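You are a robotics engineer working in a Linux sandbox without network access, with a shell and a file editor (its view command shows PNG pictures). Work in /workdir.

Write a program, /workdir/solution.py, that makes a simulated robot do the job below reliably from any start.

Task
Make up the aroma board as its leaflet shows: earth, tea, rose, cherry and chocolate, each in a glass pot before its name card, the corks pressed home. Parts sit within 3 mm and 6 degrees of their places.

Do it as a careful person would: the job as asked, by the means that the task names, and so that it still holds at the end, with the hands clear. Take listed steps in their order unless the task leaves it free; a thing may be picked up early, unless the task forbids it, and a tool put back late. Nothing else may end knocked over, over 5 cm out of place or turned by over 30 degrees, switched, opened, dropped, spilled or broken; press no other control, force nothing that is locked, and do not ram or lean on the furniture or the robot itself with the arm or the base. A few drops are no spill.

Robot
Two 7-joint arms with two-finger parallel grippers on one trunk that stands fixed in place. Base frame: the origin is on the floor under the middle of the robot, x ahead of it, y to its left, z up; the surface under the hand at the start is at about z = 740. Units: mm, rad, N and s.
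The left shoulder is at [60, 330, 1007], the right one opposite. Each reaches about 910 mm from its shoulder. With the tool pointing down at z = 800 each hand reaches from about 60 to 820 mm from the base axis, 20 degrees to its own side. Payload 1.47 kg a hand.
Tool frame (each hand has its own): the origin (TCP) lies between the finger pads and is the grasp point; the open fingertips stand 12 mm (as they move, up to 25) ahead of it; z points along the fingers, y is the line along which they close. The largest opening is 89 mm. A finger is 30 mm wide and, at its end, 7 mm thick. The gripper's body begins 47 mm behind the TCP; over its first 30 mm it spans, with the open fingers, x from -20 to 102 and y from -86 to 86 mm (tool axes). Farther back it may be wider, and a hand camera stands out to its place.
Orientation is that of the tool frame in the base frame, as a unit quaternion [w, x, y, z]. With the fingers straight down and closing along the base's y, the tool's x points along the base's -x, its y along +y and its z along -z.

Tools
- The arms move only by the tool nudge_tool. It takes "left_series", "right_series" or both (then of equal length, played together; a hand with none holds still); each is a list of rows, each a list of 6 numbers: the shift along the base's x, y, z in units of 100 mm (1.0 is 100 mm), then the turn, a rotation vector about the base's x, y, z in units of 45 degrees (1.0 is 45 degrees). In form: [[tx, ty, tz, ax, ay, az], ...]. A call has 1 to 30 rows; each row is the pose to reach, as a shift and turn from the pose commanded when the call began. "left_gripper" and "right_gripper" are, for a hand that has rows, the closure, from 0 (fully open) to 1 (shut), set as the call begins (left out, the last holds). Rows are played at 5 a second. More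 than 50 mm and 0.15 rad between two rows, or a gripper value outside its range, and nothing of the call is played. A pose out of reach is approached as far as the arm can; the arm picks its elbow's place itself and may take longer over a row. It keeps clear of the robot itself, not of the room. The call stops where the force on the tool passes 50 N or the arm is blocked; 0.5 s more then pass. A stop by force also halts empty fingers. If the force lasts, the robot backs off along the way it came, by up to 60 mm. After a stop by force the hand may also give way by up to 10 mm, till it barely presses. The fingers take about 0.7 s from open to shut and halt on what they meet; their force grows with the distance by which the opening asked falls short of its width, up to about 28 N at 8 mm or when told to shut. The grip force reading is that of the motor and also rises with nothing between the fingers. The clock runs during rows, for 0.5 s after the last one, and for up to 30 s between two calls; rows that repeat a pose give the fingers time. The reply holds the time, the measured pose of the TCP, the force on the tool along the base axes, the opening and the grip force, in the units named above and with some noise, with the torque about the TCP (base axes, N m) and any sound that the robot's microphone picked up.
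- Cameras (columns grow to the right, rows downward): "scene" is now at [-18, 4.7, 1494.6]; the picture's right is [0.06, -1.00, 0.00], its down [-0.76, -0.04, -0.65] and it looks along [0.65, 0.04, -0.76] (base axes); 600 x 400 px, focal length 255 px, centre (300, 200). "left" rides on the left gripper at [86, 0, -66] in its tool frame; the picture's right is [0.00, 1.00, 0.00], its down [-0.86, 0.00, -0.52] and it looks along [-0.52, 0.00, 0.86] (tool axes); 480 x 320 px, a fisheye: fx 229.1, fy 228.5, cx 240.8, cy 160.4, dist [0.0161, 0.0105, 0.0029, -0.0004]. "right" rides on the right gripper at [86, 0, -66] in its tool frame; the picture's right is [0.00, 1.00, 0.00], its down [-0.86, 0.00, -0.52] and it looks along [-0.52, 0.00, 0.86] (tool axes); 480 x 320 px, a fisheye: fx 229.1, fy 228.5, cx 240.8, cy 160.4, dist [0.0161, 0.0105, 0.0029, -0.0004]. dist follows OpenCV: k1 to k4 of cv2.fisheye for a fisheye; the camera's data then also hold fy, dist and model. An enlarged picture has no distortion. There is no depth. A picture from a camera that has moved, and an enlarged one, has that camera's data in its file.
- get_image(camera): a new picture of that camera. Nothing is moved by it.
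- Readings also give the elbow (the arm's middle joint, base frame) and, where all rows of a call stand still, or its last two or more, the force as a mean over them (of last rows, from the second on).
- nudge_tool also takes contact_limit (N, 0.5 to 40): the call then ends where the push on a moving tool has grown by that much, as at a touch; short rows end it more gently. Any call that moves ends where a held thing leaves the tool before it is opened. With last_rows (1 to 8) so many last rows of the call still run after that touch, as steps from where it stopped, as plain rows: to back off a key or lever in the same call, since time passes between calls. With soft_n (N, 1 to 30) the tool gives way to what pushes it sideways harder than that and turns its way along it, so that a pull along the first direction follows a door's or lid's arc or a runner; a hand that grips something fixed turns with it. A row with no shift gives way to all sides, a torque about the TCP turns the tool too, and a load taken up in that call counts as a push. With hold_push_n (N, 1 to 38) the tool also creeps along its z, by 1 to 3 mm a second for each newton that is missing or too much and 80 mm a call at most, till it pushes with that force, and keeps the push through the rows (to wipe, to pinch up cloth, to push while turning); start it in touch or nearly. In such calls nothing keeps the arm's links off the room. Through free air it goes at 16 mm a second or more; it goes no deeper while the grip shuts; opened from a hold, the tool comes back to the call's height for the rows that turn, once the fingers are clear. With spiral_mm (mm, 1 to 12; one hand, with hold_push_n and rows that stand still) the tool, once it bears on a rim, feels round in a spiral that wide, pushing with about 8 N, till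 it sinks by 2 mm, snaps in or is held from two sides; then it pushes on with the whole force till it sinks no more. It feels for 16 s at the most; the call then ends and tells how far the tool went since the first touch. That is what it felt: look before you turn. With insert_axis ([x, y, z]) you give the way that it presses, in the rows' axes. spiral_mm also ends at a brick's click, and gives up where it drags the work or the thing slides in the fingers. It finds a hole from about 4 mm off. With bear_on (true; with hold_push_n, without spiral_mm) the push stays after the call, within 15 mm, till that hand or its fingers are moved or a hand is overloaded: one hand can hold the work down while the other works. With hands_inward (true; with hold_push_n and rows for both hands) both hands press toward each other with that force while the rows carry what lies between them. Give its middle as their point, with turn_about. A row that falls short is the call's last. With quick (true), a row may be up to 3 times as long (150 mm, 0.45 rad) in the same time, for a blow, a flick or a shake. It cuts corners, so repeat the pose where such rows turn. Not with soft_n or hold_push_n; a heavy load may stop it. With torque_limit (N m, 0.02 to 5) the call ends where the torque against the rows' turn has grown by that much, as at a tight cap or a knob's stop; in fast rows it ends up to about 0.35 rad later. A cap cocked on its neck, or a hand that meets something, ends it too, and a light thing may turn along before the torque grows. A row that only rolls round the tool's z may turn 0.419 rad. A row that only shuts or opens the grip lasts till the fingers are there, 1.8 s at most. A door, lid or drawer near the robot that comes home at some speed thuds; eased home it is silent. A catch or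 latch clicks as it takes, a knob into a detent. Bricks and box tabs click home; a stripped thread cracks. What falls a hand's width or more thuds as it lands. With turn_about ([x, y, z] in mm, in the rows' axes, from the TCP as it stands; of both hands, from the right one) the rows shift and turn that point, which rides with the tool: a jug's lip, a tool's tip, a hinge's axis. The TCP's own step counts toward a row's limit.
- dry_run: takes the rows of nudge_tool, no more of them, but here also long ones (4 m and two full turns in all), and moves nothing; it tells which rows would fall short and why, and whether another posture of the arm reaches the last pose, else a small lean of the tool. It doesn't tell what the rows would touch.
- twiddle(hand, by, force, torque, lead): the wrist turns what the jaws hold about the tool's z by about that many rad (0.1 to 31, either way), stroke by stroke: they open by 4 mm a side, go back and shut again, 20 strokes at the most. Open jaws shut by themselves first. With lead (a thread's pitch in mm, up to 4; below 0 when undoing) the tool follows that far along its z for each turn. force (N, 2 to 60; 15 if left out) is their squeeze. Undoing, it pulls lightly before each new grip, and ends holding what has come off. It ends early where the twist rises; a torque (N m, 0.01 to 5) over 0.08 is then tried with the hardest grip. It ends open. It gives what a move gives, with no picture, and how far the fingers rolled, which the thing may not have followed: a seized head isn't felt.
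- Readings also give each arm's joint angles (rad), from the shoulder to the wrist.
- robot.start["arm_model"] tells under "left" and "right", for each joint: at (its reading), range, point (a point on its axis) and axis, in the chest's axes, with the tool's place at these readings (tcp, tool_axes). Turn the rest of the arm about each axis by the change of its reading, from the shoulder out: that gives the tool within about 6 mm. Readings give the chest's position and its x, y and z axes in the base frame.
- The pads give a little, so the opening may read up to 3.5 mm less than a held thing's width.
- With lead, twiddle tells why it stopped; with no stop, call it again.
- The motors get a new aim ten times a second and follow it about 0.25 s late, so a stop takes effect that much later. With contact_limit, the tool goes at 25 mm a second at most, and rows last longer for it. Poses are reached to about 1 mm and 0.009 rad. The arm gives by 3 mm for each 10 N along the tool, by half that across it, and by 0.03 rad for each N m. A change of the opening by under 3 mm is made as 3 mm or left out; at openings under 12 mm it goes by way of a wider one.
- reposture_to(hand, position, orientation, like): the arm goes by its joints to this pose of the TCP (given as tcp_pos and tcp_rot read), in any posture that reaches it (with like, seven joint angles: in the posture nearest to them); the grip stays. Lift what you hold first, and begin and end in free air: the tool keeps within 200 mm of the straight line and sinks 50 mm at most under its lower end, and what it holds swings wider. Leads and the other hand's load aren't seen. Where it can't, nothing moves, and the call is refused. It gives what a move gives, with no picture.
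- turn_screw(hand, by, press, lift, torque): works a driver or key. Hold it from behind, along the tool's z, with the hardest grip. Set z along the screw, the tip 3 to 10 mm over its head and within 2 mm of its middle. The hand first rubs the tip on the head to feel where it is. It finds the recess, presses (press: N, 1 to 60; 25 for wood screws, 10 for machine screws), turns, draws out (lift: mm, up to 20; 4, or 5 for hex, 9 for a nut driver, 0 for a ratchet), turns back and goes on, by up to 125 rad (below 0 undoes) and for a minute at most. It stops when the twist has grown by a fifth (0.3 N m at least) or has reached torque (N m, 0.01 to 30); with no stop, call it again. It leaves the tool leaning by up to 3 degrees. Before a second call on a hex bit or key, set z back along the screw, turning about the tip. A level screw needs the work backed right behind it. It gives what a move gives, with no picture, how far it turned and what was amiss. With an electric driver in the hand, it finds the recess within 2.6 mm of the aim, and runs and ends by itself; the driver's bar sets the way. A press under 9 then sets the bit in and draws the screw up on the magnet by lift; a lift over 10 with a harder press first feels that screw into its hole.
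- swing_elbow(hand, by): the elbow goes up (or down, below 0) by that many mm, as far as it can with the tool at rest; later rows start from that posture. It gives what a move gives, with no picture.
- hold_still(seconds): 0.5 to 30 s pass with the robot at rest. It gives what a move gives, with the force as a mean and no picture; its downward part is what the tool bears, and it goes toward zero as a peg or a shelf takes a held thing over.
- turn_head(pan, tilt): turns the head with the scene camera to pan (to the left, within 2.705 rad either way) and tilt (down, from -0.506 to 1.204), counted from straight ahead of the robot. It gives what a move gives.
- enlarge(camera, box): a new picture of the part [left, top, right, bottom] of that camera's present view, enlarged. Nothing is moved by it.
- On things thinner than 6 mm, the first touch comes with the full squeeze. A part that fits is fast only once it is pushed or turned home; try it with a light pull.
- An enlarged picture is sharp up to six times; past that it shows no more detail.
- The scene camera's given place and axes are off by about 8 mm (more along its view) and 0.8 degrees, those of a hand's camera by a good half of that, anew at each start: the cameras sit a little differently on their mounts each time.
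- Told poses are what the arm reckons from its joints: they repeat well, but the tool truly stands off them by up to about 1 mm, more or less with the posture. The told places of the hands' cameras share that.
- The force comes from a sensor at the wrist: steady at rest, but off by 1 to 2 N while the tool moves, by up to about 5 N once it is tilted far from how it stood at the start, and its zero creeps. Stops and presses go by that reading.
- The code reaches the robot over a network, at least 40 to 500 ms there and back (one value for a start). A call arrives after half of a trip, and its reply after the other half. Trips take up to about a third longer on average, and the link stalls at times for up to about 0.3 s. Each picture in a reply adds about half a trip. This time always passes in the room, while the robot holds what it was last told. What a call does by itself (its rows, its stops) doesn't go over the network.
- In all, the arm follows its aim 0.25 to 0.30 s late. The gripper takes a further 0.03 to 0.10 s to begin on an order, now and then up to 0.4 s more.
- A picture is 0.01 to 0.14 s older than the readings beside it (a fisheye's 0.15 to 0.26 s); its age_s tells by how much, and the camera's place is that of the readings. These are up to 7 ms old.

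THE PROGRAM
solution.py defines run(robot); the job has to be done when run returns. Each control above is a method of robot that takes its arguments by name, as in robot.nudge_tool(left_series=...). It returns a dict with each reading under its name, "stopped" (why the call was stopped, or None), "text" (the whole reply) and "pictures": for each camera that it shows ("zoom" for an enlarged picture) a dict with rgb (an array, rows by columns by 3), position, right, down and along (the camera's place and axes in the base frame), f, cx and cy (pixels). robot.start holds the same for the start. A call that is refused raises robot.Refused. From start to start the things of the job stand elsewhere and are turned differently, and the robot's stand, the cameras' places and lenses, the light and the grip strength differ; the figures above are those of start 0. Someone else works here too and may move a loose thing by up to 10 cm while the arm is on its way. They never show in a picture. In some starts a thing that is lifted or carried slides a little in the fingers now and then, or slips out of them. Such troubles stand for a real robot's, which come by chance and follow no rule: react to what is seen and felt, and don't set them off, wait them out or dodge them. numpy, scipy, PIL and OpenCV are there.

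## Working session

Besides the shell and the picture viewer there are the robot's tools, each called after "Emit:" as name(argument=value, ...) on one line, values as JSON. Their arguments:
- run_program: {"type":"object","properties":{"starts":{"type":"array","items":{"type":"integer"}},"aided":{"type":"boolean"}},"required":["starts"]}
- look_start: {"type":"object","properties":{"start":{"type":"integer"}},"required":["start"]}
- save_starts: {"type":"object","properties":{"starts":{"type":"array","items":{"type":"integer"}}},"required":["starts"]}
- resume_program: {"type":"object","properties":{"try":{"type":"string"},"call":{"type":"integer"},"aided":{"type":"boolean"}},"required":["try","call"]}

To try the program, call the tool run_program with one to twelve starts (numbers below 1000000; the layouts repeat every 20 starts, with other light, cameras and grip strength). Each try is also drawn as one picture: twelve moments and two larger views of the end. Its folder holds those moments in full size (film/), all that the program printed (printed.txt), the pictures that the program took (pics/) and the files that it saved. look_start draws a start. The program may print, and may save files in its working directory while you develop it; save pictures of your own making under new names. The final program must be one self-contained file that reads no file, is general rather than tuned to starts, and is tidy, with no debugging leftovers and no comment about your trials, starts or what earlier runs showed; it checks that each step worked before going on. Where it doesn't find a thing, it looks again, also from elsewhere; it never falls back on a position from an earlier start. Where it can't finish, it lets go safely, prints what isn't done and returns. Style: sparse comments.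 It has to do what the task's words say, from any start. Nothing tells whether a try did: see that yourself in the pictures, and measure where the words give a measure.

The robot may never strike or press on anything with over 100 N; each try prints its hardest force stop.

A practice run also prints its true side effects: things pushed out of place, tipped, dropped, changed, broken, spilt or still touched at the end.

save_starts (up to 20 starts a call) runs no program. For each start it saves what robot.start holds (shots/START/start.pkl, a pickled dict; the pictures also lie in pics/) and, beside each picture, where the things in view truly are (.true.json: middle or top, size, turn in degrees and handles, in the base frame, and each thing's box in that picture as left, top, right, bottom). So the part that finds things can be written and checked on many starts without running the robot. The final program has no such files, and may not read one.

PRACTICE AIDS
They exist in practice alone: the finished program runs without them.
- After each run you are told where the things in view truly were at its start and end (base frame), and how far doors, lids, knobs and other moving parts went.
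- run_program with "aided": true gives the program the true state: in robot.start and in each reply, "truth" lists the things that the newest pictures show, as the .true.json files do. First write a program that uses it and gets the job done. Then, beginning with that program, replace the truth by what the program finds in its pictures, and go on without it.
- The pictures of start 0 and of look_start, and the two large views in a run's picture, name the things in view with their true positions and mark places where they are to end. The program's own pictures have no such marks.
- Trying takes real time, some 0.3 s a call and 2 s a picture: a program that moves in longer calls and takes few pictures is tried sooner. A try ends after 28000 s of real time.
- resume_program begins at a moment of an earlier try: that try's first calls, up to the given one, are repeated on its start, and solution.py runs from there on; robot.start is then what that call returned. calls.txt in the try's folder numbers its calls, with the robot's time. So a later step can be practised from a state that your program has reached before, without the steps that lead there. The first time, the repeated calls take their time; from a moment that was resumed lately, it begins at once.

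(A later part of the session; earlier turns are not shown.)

```bash
cd /workdir; wc -l src/*.py; cat src/a_base.py src/b_vision.py
```

```text
  145 src/a_base.py
  270 src/b_vision.py
  304 src/c_find.py
  211 src/d_arm.py
  241 src/e_plan.py
  187 src/f_job.py
  415 src/g_job.py
 1773 total
"""Makes up the aroma board: cards, pots, aromas, corks. Units: mm, N, degrees."""
from contextlib import contextmanager, suppress
from dataclasses import dataclass, replace
from functools import lru_cache, partial

import cv2
import numpy as np
from scipy.ndimage import maximum_filter, median_filter
from scipy.optimize import linear_sum_assignment
from scipy.spatial.transform import Rotation

NAMES = ('earth', 'tea', 'rose', 'cherry', 'chocolate')  # left to right, as on the leaflet
X, Y, Z = np.eye(3)

# The kit. The board's frame lies on its top, in the middle of the middle recess.
TABLE_Z, MAT_THICKNESS, BOARD_THICKNESS = 740., 10., 27.5
MAT_HALF = np.array([165., 385.])
PITCH, RECESS_RADIUS, SEAT_DEPTH = 72., 24.4, 16.
SLOT_X, SLOT_LENGTH, SLOT_WIDTH = 55., 51.4, 6.2
BOARD_FRONT, BOARD_BACK, BOARD_END = -35.8, 73.8, 185.
HALF = {'card': np.array([2.5, 25., 40.]), 'pot': np.array([23., 23., 26.]),
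        'cork': np.array([23.5, 23.5, 12.]), 'aroma': np.array([12.3, 12.3, 11.5])}
BORDER_INSET, MOUTH_RADIUS, RIM_Z = 1.8, 20.6, 25.5
PLUG_LENGTH, PLUG_RADIUS = 10., 18.


def unit(v):
    return v / (np.linalg.norm(v, axis=-1, keepdims=True) + 1e-12)


def length(v):
    return np.linalg.norm(v, axis=-1)


def spin(rotvec):
    return Rotation.from_rotvec(rotvec).as_matrix()


def turn(axis, degrees):
    return spin(np.radians(degrees) * np.asarray(axis, float))


def rotvec(R):
    return Rotation.from_matrix(R).as_rotvec()


def angle(a, b):
    return np.degrees(np.arccos(np.clip(unit(a) @ unit(b), -1, 1)))


def apart(a, b):
    """The angle between two poses."""
    return np.degrees(length(rotvec(a.R @ b.R.T)))


def swing(a, b):
    """The smallest rotation that takes direction a to direction b."""
    return turn(unit(np.cross(a, b)), angle(a, b))


def lattice(*reaches, step):
    """Points within these reaches of the origin along x, y and z."""
    axes = [np.arange(-(r // step), r // step + 1) * step for r in reaches]
    return np.stack(np.meshgrid(*axes), -1).reshape(-1, 3)


def shell(low, high, step):
    """Points on the faces of a box."""
    axes = [np.linspace(a, b, int(np.ceil((b - a) / step)) + 1) for a, b in zip(low, high)]
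    points = np.stack(np.meshgrid(*axes), -1).reshape(-1, 3)
    return points[((points == low) | (points == high)).any(1)]


def corners(low, high):
    return np.array([[x, y, z] for x in (low[0], high[0]) for y in (low[1], high[1])
                     for z in (low[2], high[2])], float)


@dataclass
class Pose:
    p: np.ndarray
    R: np.ndarray

    def __matmul__(self, other):
        return Pose(self.p + self.R @ other.p, self.R @ other.R)

    def inverse(self):
        return Pose(-self.R.T @ self.p, self.R.T)

    def shifted(self, by):
        return Pose(self.p + by, self.R)

    def out(self, points):
        return points @ self.R.T + self.p

    def into(self, points):
        return (points - self.p) @ self.R


@dataclass(eq=False)
class Thing:
    kind: str
    pose: Pose
    name: str = ''
    scale: float = 1.
    support: float = 0.
    quality: float = 0.
    likeness: np.ndarray = None
    rim: np.ndarray = None
    sunk: float = 0.  # how much of its foot is hidden in a slot or holder
    close: bool = False  # whether a hand's camera has seen it
    tries: int = 0

    @property
    def p(self):
        return self.pose.p

    @property
    def axis(self):
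        return self.pose.R[:, 2]

    @property
    def half(self):
        return HALF[self.kind] * self.scale

    def hull(self):
        """Points on its surface."""
        if self.kind == 'card':
            return self.pose.out(shell(-self.half, self.half, 10))
        r, _, h = self.half
        foot, neck = (PLUG_RADIUS, PLUG_LENGTH - h) if self.kind == 'cork' else (r, -h / 2)
        rings = [(k * foot, -h) for k in (.25, .5, .75, 1)] + [(r, neck), (r, h / 2), (r, h), (r / 2, h)]
        return self.pose.out(np.vstack([circle(radius, z, 12)[0] for radius, z in rings]))


def circle(radius, z, count):
    a = np.arange(count) * 2 * np.pi / count
    out = np.c_[np.cos(a), np.sin(a), 0 * a]
    return radius * out + z * Z, np.cross(Z, out)


def segment(a, b, count):
    a, b = np.array(a, float), np.array(b, float)
    t = (np.arange(count)[:, None] + 1) / (count + 1)
    return a + t * (b - a), np.tile(unit(b - a), (count, 1))


# ---------------------------------------------------------------- pictures

class View:
    """An enlarged picture. mount corrects the told camera: shift, turn and focal length."""

    def __init__(self, picture, mount):
        u, _, vt = np.linalg.svd(np.array([picture['right'], picture['down'], picture['along']], float).T)
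        self.told = Pose(np.array(picture['position'], float), u @ vt)
        self.told_f = picture['f']
        self.centre = np.array([picture['cx'], picture['cy']]) - .5
        self.rgb = cv2.GaussianBlur(picture['rgb'].astype(np.float32), (0, 0), .8)
        self.blind = np.zeros(self.rgb.shape[:2], np.uint8)
        gx, gy = (cv2.Sobel(np.log(self.rgb + 25), -1, *d, ksize=1) / 2 for d in ((1, 0), (0, 1)))
        self.tensor = np.dstack([(gx * gx - gy * gy).sum(2), (2 * gx * gy).sum(2), (gx * gx + gy * gy).sum(2)])
        self.noise = max(float(np.sqrt(np.median(self.tensor[..., 2]))), .004)
        self.busy = np.log(cv2.GaussianBlur(self.tensor[..., 2], (0, 0), 2.5) / self.noise ** 2 + 1)
        self.known_directions = {}
        self.correct(mount)

    def correct(self, mount):
        self.pose = self.told @ Pose(mount[:3], spin(mount[3:6]))
        self.eye, self.f = self.pose.p, self.told_f * (1 + mount[6])

    def project(self, points):
        q = self.pose.into(points)
        return q[..., :2] / np.maximum(q[..., 2:], 1) * self.f + self.centre

    def sample(self, image, points, outside=0):
        return lookup(image, self.project(points), outside)

    def sees(self, points):
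        return lookup(self.blind, self.project(points), 1, cv2.INTER_NEAREST) == 0

    def hide(self, points):
        pixels = np.clip(self.project(points), -5000, 5000).round().astype(np.int32)
        cv2.fillConvexPoly(self.blind, cv2.convexHull(pixels), 1)
        self.known_directions = {}

    def pixel(self, point):
        """The width of a pixel at that point."""
        return np.mean(self.pose.into(point)[..., 2]) / self.f

    def directions(self, slack):
        """Per pixel, the doubled angle of the edges within slack pixels, as a vector of length 0 to 1."""
        slack = round(2 * slack) / 2
        if slack not in self.known_directions:
            t = cv2.GaussianBlur(self.tensor * (1 - self.blind[..., None]), (0, 0), max(slack, .8))
            self.known_directions[slack] = t[..., :2] / (t[..., 2:] + 3 * self.noise ** 2)
        return self.known_directions[slack]

    def match(self, directions, centres, points, tangents):
        """How well the edges follow an outline, for each of many places of it."""
        q = (self.pose.into(centres)[:, None] + (points @ self.pose.R)[None]).astype(np.float32)
        t = (tangents @ self.pose.R).astype(np.float32)
        uv = q[..., :2] / np.maximum(q[..., 2:], 1)
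        dx, dy = t[:, 0] - uv[..., 0] * t[:, 2], t[:, 1] - uv[..., 1] * t[:, 2]
        d = lookup(directions, uv * self.f + self.centre)
        return ((d[..., 0] * (dy * dy - dx * dx) - d[..., 1] * 2 * dx * dy) / (dx * dx + dy * dy + 1e-6)).mean(1)

    def measure(self, points, tangents, style, reach):
        """Finds the edge next to each point of an outline."""
        normals = unit(np.cross(points - self.eye, tangents))
        step = self.pixel(points) / 2
        half, inset, shade = style.T[..., None] / [[[step]], [[step]], [[1]]]
        half = np.where(half > 0, np.maximum(half, 2.4), 0)
        reach = np.maximum(np.maximum(reach / step, 3), 1.7 * abs(inset * shade))
        n = int(reach.max())
        m = n + int(max(half.max(), abs(inset).max() + 3)) + 3
        across = points[:, None] + normals[:, None] * (np.arange(-m, m + 1) * step)[None, :, None]
        profile = sum(self.sample(self.rgb, across + tangents[:, None] * k * step) for k in (-4, -2, 0, 2, 4)) / 5
        profile /= profile.mean(1, keepdims=True) + 25
        slope, light = length(profile[:, 2:] - profile[:, :-2]), profile[:, 1:-1].mean(2)
        s, rows = np.meshgrid(np.arange(-n - 1, n + 2.), np.arange(len(points)))

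        def at(values, shift):
            return lookup(values, np.dstack([s + m - 1 + shift, rows]))
        sides = [np.maximum(shade * (at(light, inset) - at(light, inset + shift)), 0) for shift in (-4, 4)]
        response = (np.sqrt(at(slope, -half) * at(slope, half)) + 3 * np.sqrt(sides[0] * sides[1])) / self.noise
        before, here, after = response[:, :-2], response[:, 1:-1], response[:, 2:]
        peaks = here * (here >= before) * (here >= after)
        near = abs(s[:, 1:-1]) / reach
        best = (peaks ** np.where(shade, 2, .5) * np.exp(-near ** 2) * (near <= 1)).argmax(1)
        a, b, c = (v[rows[:, 0], best] for v in (before, peaks, after))
        offsets = (best - n + np.clip((a - c) / np.minimum(2 * (a - 2 * b + c), -1e-6), -.5, .5)) * step
        seen = self.sees(across[:, [m - n, m, m + n]]).all(1)
        return normals, offsets, np.clip(b / 1.5 - .8, 0, 1) * seen, seen


def lookup(image, pixels, outside=0, how=cv2.INTER_LINEAR):
    flat = np.asarray(pixels, np.float32).reshape(-1, 2)
    padded = np.resize(flat, (len(flat) // 512 + 1, 512, 2))
    values = cv2.remap(image, padded, None, how, borderValue=outside)
    return values.reshape(-1, *image.shape[2:])[:len(flat)].reshape(*np.shape(pixels)[:-1], *image.shape[2:])


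# ---------------------------------------------------------------- outlines and their fit

def mat_lines(eye):
    a, b, c, d = corners([*-MAT_HALF, 0], [*MAT_HALF, 0])[::2]
    for ends in ((a, b), (b, d), (d, c), (c, a)):
        yield *segment(*ends, 40), 0, 0


def board_lines(eye):
    for k in range(-2, 3):
        points, tangents = circle(RECESS_RADIUS, 0, 24)
        yield points + k * PITCH * Y, tangents, 0, 0
        a, b = (np.array([SLOT_X, k * PITCH + side * SLOT_LENGTH / 2, 0]) for side in (-1, 1))
        yield *segment(a, b, 8), SLOT_WIDTH / 2 * X, 0
        for end in (a, b):
            yield *segment(end - 2.5 * X, end + 2.5 * X, 2), 0, 0
    for x in (BOARD_FRONT, BOARD_BACK):
        yield *segment([x, -BOARD_END, 0], [x, BOARD_END, 0], 24), 0, 0
    for y in (-BOARD_END, BOARD_END):
        yield *segment([BOARD_FRONT, y, 0], [BOARD_BACK, y, 0], 10), 0, 0


def card_lines(eye):
    t, w, h = HALF['card']
    face = np.copysign(t, eye[0])
    facing = abs(unit(eye - face * X)[0]) > .1
    for side in (-1, 1):
        if facing:
            yield *segment([face, side * w, -h], [face, side * w, h], 20), 0, -side * BORDER_INSET * Y
        if side * eye[1] > w + 15:
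            yield *segment([-face, side * w, -h], [-face, side * w, h], 14), 0, 0
        if facing or side * eye[2] > h + 20:
            yield *segment([face, -w, side * h], [face, w, side * h], 10), 0, -side * BORDER_INSET * Z
        if side * eye[2] > h + 20:
            yield *segment([-face, -w, side * h], [-face, w, side * h], 12), 0, 0
            for y in (-w, w):
                yield *segment([-t, y, side * h], [t, y, side * h], 3), 0, 0


def flanks(eye, radius, low, high, count):
    """The two straight edges of a cylinder."""
    for side in (-1, 1):
        edge = turn(Z, side * np.degrees(np.arccos(radius / length(eye[:2])))) @ unit(eye * [1, 1, 0]) * radius
        yield *segment(edge + low * Z, edge + high * Z, count), 0, 0


def pot_lines(eye):
    """The gilt band, from the mouth to its outer edge; from the side, the glass as well."""
    inner, tangents = circle(MOUTH_RADIUS, RIM_Z, 48)
    outer = circle(MOUTH_RADIUS + 2.55, RIM_Z - .8, 48)[0]
    outer[:, 2] -= 2.9 * (((eye - outer) * outer)[:, :2].sum(1) > 0)
    shown = length(np.cross(tangents, unit(eye - inner))) > .45
    yield (inner + outer)[shown] / 2, tangents[shown], (outer - inner)[shown] / 2, 0
    if abs(unit(eye)[2]) < .55:
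        yield from flanks(eye, HALF['pot'][0], -22, 20, 9)


def cork_lines(eye):
    """The edges are rounded, so they show about a millimetre within the cork's ends."""
    r, _, h = HALF['cork'] - [.2, 0, 1]
    neck = PLUG_LENGTH - h
    for radius, z, outward, count in ((r, h, 1, 48), (r, neck, -1, 48), (PLUG_RADIUS, -h, -1, 36)):
        points, tangents = circle(radius, z, count)
        ray = unit(eye - points)
        shown = (outward * ray[:, 2] > 0) | ((ray * np.cross(tangents, Z)).sum(1) > .12)
        if z < neck < eye[2]:
            shown &= length((points + ray * (neck - z) / ray[:, 2:])[:, :2]) > r + 1
        yield points[shown], tangents[shown], 0, 0
    if length(eye[:2]) > max(2 * r, .4 * abs(eye[2])):
        yield from flanks(eye, r, neck, h, 4)


def aroma_lines(eye):
    R = swing(Z, eye)
    points, tangents = circle(HALF['aroma'][0], 0, 32)
    yield points @ R.T, tangents @ R.T, 0, 0


LINES = {'mat': mat_lines, 'board': board_lines, 'card': card_lines, 'pot': pot_lines, 'cork': cork_lines,
         'aroma': aroma_lines}


def outline(thing, eye):
    """Points on the thing's edges as seen from eye, their tangents and their style. That is the half width
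    of a band, how far a thin printed line lies beside the edge, and whether that is light (1) or dark (-1)."""
    eye, parts = thing.pose.into(eye), []
    ink = {'rose': -1, '': 0}.get(thing.name, 1)
    for points, tangents, band, line in LINES[thing.kind](eye):
        normals = unit(np.cross(points - eye, tangents))
        half, inset = abs((normals * band).sum(1)), (normals * line).sum(1)
        parts.append((points, tangents, np.c_[half, inset, ink * (abs(inset) > .8)]))
    points, tangents, style = (np.concatenate(p) for p in zip(*parts))
    shown = points[:, 2] > (thing.sunk - thing.half[2] if thing.sunk else -np.inf)
    return thing.pose.out(points[shown] * thing.scale), tangents[shown] @ thing.pose.R.T, style[shown]


def robust_step(J, r, weight, width, prior_J, prior_r):
    step = np.zeros(J.shape[1])
    for scale in (4, 2, 1, 1):
        w = weight / (1 + ((r - J @ step) / (width * scale)) ** 2) ** 2 / width ** 2 / 4
        step = np.linalg.solve(J.T @ (J * w[:, None]) + prior_J.T @ prior_J, J.T @ (w * r) + prior_J.T @ prior_r)
    return step


def fit(views, thing, play, reach=3., frame=np.eye(3), prior=None, mount=None):
    """Fits the thing to the edges in the views. play: how far it may shift and turn from prior along
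    frame's axes. The arm's true place varies, so all views but the last may be a little off.
    If mount is given, that correction of the views' camera is fitted too, in place."""
    thing, prior = replace(thing), prior or thing.pose
    lumpy = thing.kind == 'aroma'
    slips = np.zeros((len(views), 3))
    spread = np.r_[play[:3], np.radians(play[3:]), .08 if lumpy else 1e-4,
                   [1e-6] * 7 if mount is None else [8, 8, 12, .015, .015, .015, .003],
                   np.ones(slips.size - 3), [1e-4] * 3]
    prior_J = np.eye(len(spread))
    prior_J[:3, :3] = prior_J[3:6, 3:6] = frame.T
    prior_J /= spread[:, None]
    for share in (1, .7, .45, .3, .2, .2):
        rows = []
        for i, view in enumerate(views):
            points, tangents, style = outline(thing, view.eye - slips[i])
            width = max(.5 * view.pixel(points), .8 if lumpy else .15)
            arm, ray, R = points - thing.p, points - view.eye, view.pose.R
            normals, offsets, weight, seen = view.measure(points + slips[i], tangents, style,
                                                          max(reach * share, 3 * width))
            J = np.c_[normals, np.cross(arm, normals), (arm * normals).sum(1),
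                      -normals @ R, -np.cross(ray, normals) @ R, ((ray @ R) * (normals @ R))[:, :2].sum(1),
                      np.kron(np.eye(len(views))[i], normals)]
            rows.append((J, offsets, weight, seen, np.full(len(J), width), np.full(len(J), i)))
        J, offsets, weight, seen, width, which = (np.concatenate(v) for v in zip(*rows))
        off = np.r_[prior.p - thing.p, rotvec(prior.R @ thing.pose.R.T), 1 - thing.scale,
                    np.zeros(7) if mount is None else -mount, -slips.ravel()]
        step = robust_step(J, offsets, weight, np.maximum(width, reach * share / 5), prior_J, prior_J @ off)
        thing.pose = Pose(thing.p + step[:3], spin(step[3:6]) @ thing.pose.R)
        thing.scale *= 1 + step[6]
        slips += step[14:].reshape(-1, 3)
        if mount is not None:
            mount += step[7:14]
            for view in views:
                view.correct(mount)
    hits = np.bincount(which, weight * (abs(offsets - J @ step) < 2 * width))
    thing.support = (hits / np.maximum(np.bincount(which, seen), np.minimum(np.bincount(which) / 2, 50))).min()
    return thing


def follows(view, thing):
    """How closely the picture's edges follow the thing's outline, from 0 to 1."""
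    points, tangents, _ = outline(thing, view.eye)
    directions = view.directions(max(1, round(.8 / view.pixel(points))))
    return view.match(directions, thing.p[None], points - thing.p, tangents)[0] / max(view.sees(points).mean(), .75)


def seek(views, thing, shifts, turns, play, frame=np.eye(3), site=None):
    """Fits the thing from those of its shifts and turns that match the views best. With a site, it lies on its ground."""
    pivot, starts = outline(thing, views[-1].eye)[0].mean(0), []
    for R in turns:
        turned = replace(thing, pose=Pose(pivot + R @ (thing.p - pivot), R @ thing.pose.R))
        moves = shifts + site.lift(turned.hull() + (shifts * [1, 1, 0])[:, None])[:, None] * Z if site else shifts
        scores = -.003 * length(shifts) - .03 * length(rotvec(R))
        for view in views:
            points, tangents, _ = outline(turned, view.eye)
            directions = view.directions(1 / view.pixel(thing.p))
            scores += view.match(directions, turned.p + moves, points[::2] - turned.p, tangents[::2]) / len(views)
        starts.append((scores.max(), replace(turned, pose=turned.pose.shifted(moves[scores.argmax()]))))
    chosen = []
    for _, start in sorted(starts, key=lambda s: -s[0]):
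        if len(chosen) < 3 or len(chosen) < 8 and all(apart(start.pose, other.pose) > 9 for other in chosen):
            chosen.append(start)

    def merit(t):
        astray = .005 * length(t.p - thing.p) + (.05 * max(abs(site.lift(t.hull())) - 2, 0) if site else 0)
        return t.support + np.mean([follows(v, t) for v in views]) - astray
    return max((fit(views, start, play, 2.5, frame) for start in [thing, *chosen]), key=merit)
```

```bash
cd /workdir; cat src/c_find.py
```

```text
# ---------------------------------------------------------------- finding things

# Colours as log red/green, log blue/green and log brightness, all relative to the mat.
WOOD_TINT, TINT_SPREAD = np.array([.33, -.28, .35]), np.array([.15, .11, .3])
TINTS = {'card': {'earth': [(.46, -.43, -.45), (.42, -.32, .1)], 'tea': [(-.21, -.57, -.55), (-.24, -.43, .05)],
                  'rose': [(.51, .08, .04), (.37, .14, .7)], 'cherry': [(1.5, .05, -.55), (1.5, .2, 0)],
                  'chocolate': [(.38, -.15, -1.2), (.3, 0, -.5)]},
         'aroma': {'earth': [(.37, -.25, -.08)], 'tea': [(.04, -.46, -.2)], 'rose': [(.82, .2, -.6), (.55, .2, .35)],
                   'cherry': [(1.5, .05, -.45), (1.15, .07, -.2)],
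                   'chocolate': [(.4, -.1, -.55), (.44, -.28, -1.15), (.44, -.5, -.65)]}}

# Places on a card's face: its name, its emblem and its blank foot.
PRINT = lattice(0, 8, 0, step=4) + 29 * Z, lattice(0, 9, 0, step=3) + 6 * Z, lattice(0, 12, 6, step=6)[::2] - 19 * Z


def grid(low, high, step):
    x, y = np.meshgrid(np.arange(low[0], high[0], step), np.arange(low[1], high[1], step), indexing='ij')
    return np.dstack([x, y, 0 * x])


def find_mat(view):
    """The grey-green patch on the wooden table, or None."""
    step, low = 3, np.array([250, -1000])
    points = grid(low, [950, 1000], step) + (TABLE_Z + MAT_THICKNESS) * Z
    seen, rgb = view.sees(points), view.sample(view.rgb, points) + 1
    if not seen.any():
        return None
    redness = rgb[..., 0] / rgb[..., 2]
    r, g, b = np.moveaxis(rgb / np.median(rgb[seen & (redness >= np.median(redness[seen]))], 0), -1, 0)
    mask = (seen & (r < .82 * g) & (r > .5 * g) & (b > 1.12 * g) & (g > .35) & (g < 1)).astype(np.uint8)
    mask = cv2.morphologyEx(cv2.medianBlur(mask, 7), cv2.MORPH_CLOSE, np.ones((9, 9), np.uint8))
    blobs = cv2.findContours(mask, cv2.RETR_EXTERNAL, cv2.CHAIN_APPROX_SIMPLE)[0]
    if not blobs:
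        return None
    (y, x), size, tilt = cv2.minAreaRect(max(blobs, key=cv2.contourArea))
    if (abs(np.sort(size) * step / 2 - MAT_HALF) > 30).any():
        return None
    start = Pose(np.r_[low + step * np.array([x, y]), points[0, 0, 2]], turn(Z, (45 - tilt) % 90 - 45))
    return fit([view], Thing('mat', start), [20, 20, 10, .01, .01, 3], 15)


@dataclass
class Site:
    mat: Thing
    board: Thing = None
    holders: tuple = ()

    def beyond_mat(self, points):
        return (abs(self.mat.pose.into(points)[..., :2]) - MAT_HALF).max(-1)

    def beyond_board(self, points):
        x, y, _ = np.moveaxis(self.board.pose.into(points), -1, 0)
        return np.maximum(np.maximum(BOARD_FRONT - x, x - BOARD_BACK), abs(y) - BOARD_END)

    def ground(self, points, margin=0.):
        """The height of the table, the mat or the board, whichever is highest within that margin."""
        base = self.board.p[2] - BOARD_THICKNESS - MAT_THICKNESS * (self.beyond_mat(points) > margin)
        return np.where(self.beyond_board(points) > margin, base, self.board.p[2])

    def lift(self, hull, doubt=1.5):
        """How far a thing has to go up to lie on the ground, whose steps are in doubt by so much."""
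        return (self.ground(hull, -doubt) - hull[..., 2]).max(-1)

    def on_mat(self, view, step):
        points = self.mat.pose.out(grid(-MAT_HALF, MAT_HALF, step).reshape(-1, 3))
        return points[view.sees(points)]

    def white(self, view):
        """The mat's colour in a view, to take the camera's cast and exposure out of other colours."""
        points = self.on_mat(view, 6)
        rgb = view.sample(view.rgb, points[self.beyond_board(points) > 15]) + 1
        if len(rgb) < 30:
            wood = np.exp([WOOD_TINT[0], 0, WOOD_TINT[1]])
            return np.median(view.rgb[view.blind == 0], 0) / (wood / wood.mean() * np.exp(WOOD_TINT[2]))
        redness = rgb[:, 0] / rgb[:, 1]
        return np.median(rgb[redness <= np.median(redness)], 0)


def find_board(view, site):
    centres = site.on_mat(view, 5) + BOARD_THICKNESS * Z
    if not len(centres):
        return None
    directions, best = view.directions(2.5 / view.pixel(site.mat.p)), (0, None)
    for yaw in np.arange(-24, 25, 2):
        R = site.mat.pose.R @ turn(Z, yaw)
        points, tangents, _ = outline(Thing('board', Pose(np.zeros(3), R)), 1000 * Z)
        scores = view.match(directions, centres, points[::3], tangents[::3])
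        if scores.max() > best[0]:
            best = scores.max(), Pose(centres[scores.argmax()], R)
    board = best[1] and fit([view], Thing('board', best[1]), [20, 20, 8, .01, .01, 5], 6)
    return board if board and board.support > .3 else None


def board_near(view, board, within, play=(8, 8, 2, .01, .01, 3)):
    """The board in a view, sought about where it was."""
    centres = board.p + grid([-within] * 2, [within + 1] * 2, 4).reshape(-1, 3)
    directions, best = view.directions(2 / view.pixel(board.p)), (-1, None)
    for yaw in np.arange(-1, 1.1, 10 / within) * within / 8:
        R = turn(Z, yaw) @ board.pose.R
        points, tangents, _ = outline(Thing('board', Pose(np.zeros(3), R)), 1000 * Z)
        scores = view.match(directions, centres, points[::2], tangents[::2])
        if scores.max() > best[0]:
            best = scores.max(), Pose(centres[scores.argmax()], R)
    return fit([view], replace(board, pose=best[1]), play, 6)


def postures(kind, site, upset):
    """The ways in which such a thing may stand and, after a fall, those in which it may lie."""
    def leaning(tilt, count, roll=0):
        return [turn(Z, yaw) @ turn(Y, tilt) @ turn(Z, roll) for yaw in np.arange(count) * 360 / count]
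    if kind == 'pot':
        return [[np.eye(3)] + leaning(20, 8), leaning(90, 30)]
    if kind == 'cork':
        return [[np.eye(3)] + leaning(20, 8) + leaning(35, 8)] + [leaning(90, 20) + leaning(180, 1)] * upset
    if kind == 'card':
        yaws = range(-90, 90, 10) if upset else range(-30, 31, 10)
        toppled = [R for tilt in (106, 90, 76, 62, 45, 25) for roll in ((-28, 0, 28) if tilt > 70 else (0,))
                   for R in leaning(tilt, 36, roll)]
        return [[site.board.pose.R @ turn(Z, yaw) for yaw in yaws]] + [toppled] * upset
    return [[np.eye(3)]]


def standing(kind, pose, name=''):
    return Thing(kind, pose, name, sunk=SEAT_DEPTH * (kind == 'card' and pose.R[2, 2] > .97))


def fallen(thing):
    return not thing.sunk if thing.kind == 'card' else thing.kind != 'aroma' and thing.axis[2] < .5


def tint(view, points, white):
    r, g, b = np.moveaxis((view.sample(view.rgb, points) + 5) / white, -1, 0)
    return np.log(np.stack([r / g, b / g, (r + g + b) / 3], -1))


def likeness(tints, kind):
    """For each name, how much of the thing has its colour."""
    gaps = [(((tints[..., None, :] - TINTS[kind][name]) / TINT_SPREAD) ** 2).sum(-1).min(-1) for name in NAMES]
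    return np.exp(-np.array(gaps) / 2).mean(-1)


def printed(view, card, centres):
    """How clearly a card shows a name and an emblem over a blank foot, from 0 to 1, for each of its places."""
    face = np.sign((view.eye - centres[0]) @ card.pose.R[:, 0]) * card.half[0] * X
    name, emblem, foot = (view.sample(view.busy, centres[:, None] + (zone + face) @ card.pose.R.T) for zone in PRINT)
    return np.clip(np.minimum(name.mean(1), emblem.mean(1)) - np.median(foot, 1) - 1, 0, 2) / 2


def glassy(view, pot, centres):
    """How much paler a pot's body is than the ground on both sides of it, from 0 to 1, for each of its places."""
    aside = unit(np.cross(pot.axis, view.eye - centres))[:, None]
    spine = centres[:, None] + np.outer([-18, -7, 4, 15], pot.axis)
    blue = [np.median(view.sample(view.rgb, spine + k * aside)[..., 2], 1) + 5 for k in (-29, -15, 0, 15, 29)]
    return np.clip(5 * np.log(np.min(blue[1:4], 0) / np.maximum(blue[0], blue[4])) + .2, 0, 1) * view.sees(spine).all(1)


def near_print(view, points, white):
    """Whether there is something busy amid a card's colour just above these points."""
    middles = points[:, None] + np.outer([3, 13, 23, 33], Z)
    busy = view.sample(view.busy, middles[..., None, :] + circle(5, 0, 5)[0]).mean(-1) > 2.3
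    busy[busy] = likeness(tint(view, middles[busy][:, None] + circle(17, 0, 10)[0], white), 'card').max(0) > .2
    return busy.any(1)


def candidates(view, site, kind, turns, places, step, white):
    """Fits of the outlines that match best on a grid of places."""
    inside = view.sees(places + site.mat.p[2] * Z) & (site.mat.pose.into(places)[..., 0] < MAT_HALF[0] + 15)
    toppled = fallen(standing(kind, Pose(np.zeros(3), turns[0])))
    if toppled and kind == 'card':
        inside[inside] = near_print(view, places[inside] + site.mat.p[2] * Z, white)
    if not inside.any():
        return []
    spots, middle = places[inside], places[inside].mean(0) + site.mat.p[2] * Z
    directions = view.directions(.4 * step / view.pixel(middle))
    scores, heights = np.zeros((2, len(turns), *inside.shape), np.float32)
    for score, height, R in zip(scores, heights, turns):
        shape = standing(kind, Pose(np.zeros(3), R))
        facing = R[:, 2] * (-1 if R[2, 2] < -.5 else 1)
        eye = 1000 * facing if kind in ('pot', 'cork') and not toppled else view.eye - middle
        points, tangents, _ = outline(shape, eye)
        hull = shape.pose.out(corners(-shape.half, shape.half)) if kind == 'card' else shape.hull()[::5]
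        height[inside] = site.lift(spots[:, None] + hull, 6)
        centres = spots + height[inside][:, None] * Z
        merit = view.match(directions, centres, points[::2], tangents[::2])
        if toppled and kind == 'card':
            merit *= printed(view, shape, centres)
        elif toppled and kind == 'pot':
            merit = .7 * merit + .3 * glassy(view, shape, centres)
        elif kind in ('pot', 'cork') and not toppled:
            merit *= abs(unit(view.eye - centres) @ facing) > .3
        score[inside] = merit * (centres[:, 2] + hull[:, 2].min() - site.ground(spots) < 4)
    scores[1:] -= .04 * (kind != 'card' and not toppled)
    best, found = scores.max(0), []
    peaks = np.argwhere((best == maximum_filter(best, 2 * int(9 / step) + 1)) & (best > .35))
    for i, j in sorted(peaks, key=lambda ij: -best[tuple(ij)])[:20]:
        k = scores[:, i, j].argmax()
        start = standing(kind, Pose(places[i, j] + heights[k, i, j] * Z, turns[k]))
        lean = .01 if kind == 'aroma' else 2 if start.axis[2] > .99 else 6
        found.append(fit([view], start, [8, 8, 6 if toppled and kind == 'card' else 1.5, lean, lean, 10], step + 1))
    return found


def face_of(thing, eye):
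    """Points spread over the side of the thing that shows its colour."""
    spots = np.vstack([circle(r, 0, 16)[0] for r in (.25, .45, .62, .78)])
    if thing.kind == 'card':
        return thing.pose.out((spots[:, [2, 0, 1]] + np.sign(thing.pose.into(eye)[0]) * X) * thing.half)
    if thing.kind == 'aroma' or fallen(thing):
        return thing.p + min(thing.half) * spots @ swing(Z, eye - thing.p).T
    return thing.pose.out((spots + np.sign(thing.pose.into(eye)[2]) * Z) * thing.half)


def gilding(view, pot):
    """The share of the rim that is yellower or brighter than what lies on both sides of it."""
    points, tangents, style = outline(pot, view.eye)
    aside = (style[:, 0] + max(.8, 2 * view.pixel(points)))[:, None] * unit(np.cross(points - view.eye, tangents))
    rim, gold = view.sample(view.rgb, points), np.array([[.3, .7, -1], [.2, .8, 0]]).T
    inner, outer = ((rim - view.sample(view.rgb, points + side * aside)) @ gold for side in (-1, 1))
    counted = (style[:, 0] > 0) & view.sees(points)
    return (np.minimum(inner, outer).max(1) > 4)[counted].sum() / max(counted.sum(), 16)


def judged(view, thing, white):
    """The thing with its quality, from its edges and its colour."""
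    tints = tint(view, face_of(thing, view.eye), white)
    _, blue, bright = np.median(tints, 0)
    corky = blue < -.35 and bright > -.1
    quality, facing = follows(view, thing), abs(unit(view.eye - thing.p) @ thing.axis) > .25
    if thing.kind == 'pot':
        gold = gilding(view, thing)
        if fallen(thing):
            quality = (.55 * quality + .3 * gold + .35 * glassy(view, thing, thing.p[None])[0]) * (gold > .1)
        else:
            quality = (.7 * quality + .4 * gold) * (facing and gold > .3)
        quality *= not corky
    elif thing.kind == 'cork':
        quality *= corky * (1 if fallen(thing) else 1.1 * facing)
    else:
        thing.likeness = likeness(tints, thing.kind)
        thing.name = NAMES[thing.likeness.argmax()]
        quality *= min(1, .4 + 2 * thing.likeness.max())
    if thing.kind == 'card':
        clear = printed(view, thing, thing.p[None])[0]
        quality *= .8 + .35 * clear if thing.sunk else clear * (1 if -.15 < thing.axis[2] < .65 else .85)
    return replace(thing, quality=quality)


def covers(view, front, behind):
    """Whether the second thing's place in the picture is already explained by the first."""
    hull = cv2.convexHull(view.project(front.hull()).astype(np.float32))
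    spot = view.project(outline(behind, view.eye)[0].mean(0))
    inside = cv2.pointPolygonTest(hull, tuple(spot.astype(float)), True) * view.pixel(front.p)
    if front.kind == 'pot' and behind.kind != 'pot' and behind.quality > .7:
        return length(front.p - behind.p) < 25
    return inside > (-8 if front.kind == behind.kind == 'pot' else -1)


def find_things(view, site, kinds, middle, half, upset):
    """The things of these kinds in a part of the table, the surest first."""
    step = 4 if view.pixel(middle) > .7 else 3
    places, white = grid(middle[:2] - half, middle[:2] + half, step), site.white(view)
    found = [judged(view, thing, white) for kind in kinds for turns in postures(kind, site, kind in upset)
             for thing in candidates(view, site, kind, turns, places, step, white)]
    for thing in found:
        thing.quality -= .15 * (site.beyond_board(thing.p) < 8)
    kept = []
    for thing in sorted(found, key=lambda t: -t.quality - .3 * (t.kind == 'card')):
        if min(thing.quality, thing.support) > .45 and not any(covers(view, other, thing) for other in kept):
            kept.append(thing)
    return kept


def name_them(things, names):
    """The things that best match these names, one each."""
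    if not things:
        return []
    merit = np.array([[t.quality + t.likeness[NAMES.index(n)] for n in names] for t in things])
    pairs = [(things[i], names[j]) for i, j in zip(*linear_sum_assignment(-merit))]
    for thing, name in pairs:
        thing.name = name
    return [thing for thing, name in pairs if thing.likeness[NAMES.index(name)] > .08]


def tilts(most, step):
    """Turns that tip the z axis by up to most degrees, about step apart."""
    return [turn(turn(Z, yaw) @ Y, tilt) for tilt in np.arange(0, most + 1, step)
            for yaw in np.linspace(0, 360, max(1, round(360 * np.sin(np.radians(tilt)) / step)), endpoint=False)]


def pin_down(views, thing, site):
    """The thing's pose from close views, sought widely about the given one."""
    R, reach = thing.pose.R, lattice(12, 12, 2, step=2)
    if thing.kind == 'aroma':
        return seek(views, thing, reach, [np.eye(3)], [8, 8, 2, .01, .01, .01])
    if thing.kind != 'card':
        return seek(views, thing, reach, [R @ t @ R.T for t in tilts(42, 7)], [8, 8, 2, 6, 6, 6], site=site)
    if thing.sunk:
        turns = [turn(Z, yaw) for yaw in range(-18, 19, 3)]
        return seek(views, thing, lattice(10, 10, 0, step=1), turns, [8, 8, 1, 2, 2, 10])
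    turns = [turn(Z, yaw) @ R @ turn(Y, a) @ turn(Z, b) @ R.T
             for yaw in (-6, 0, 6) for a in range(-18, 19, 6) for b in (-24, -12, 0, 12, 24)]
    return seek(views, thing, reach, turns, [8, 8, 3, 6, 6, 6], site=site)
```

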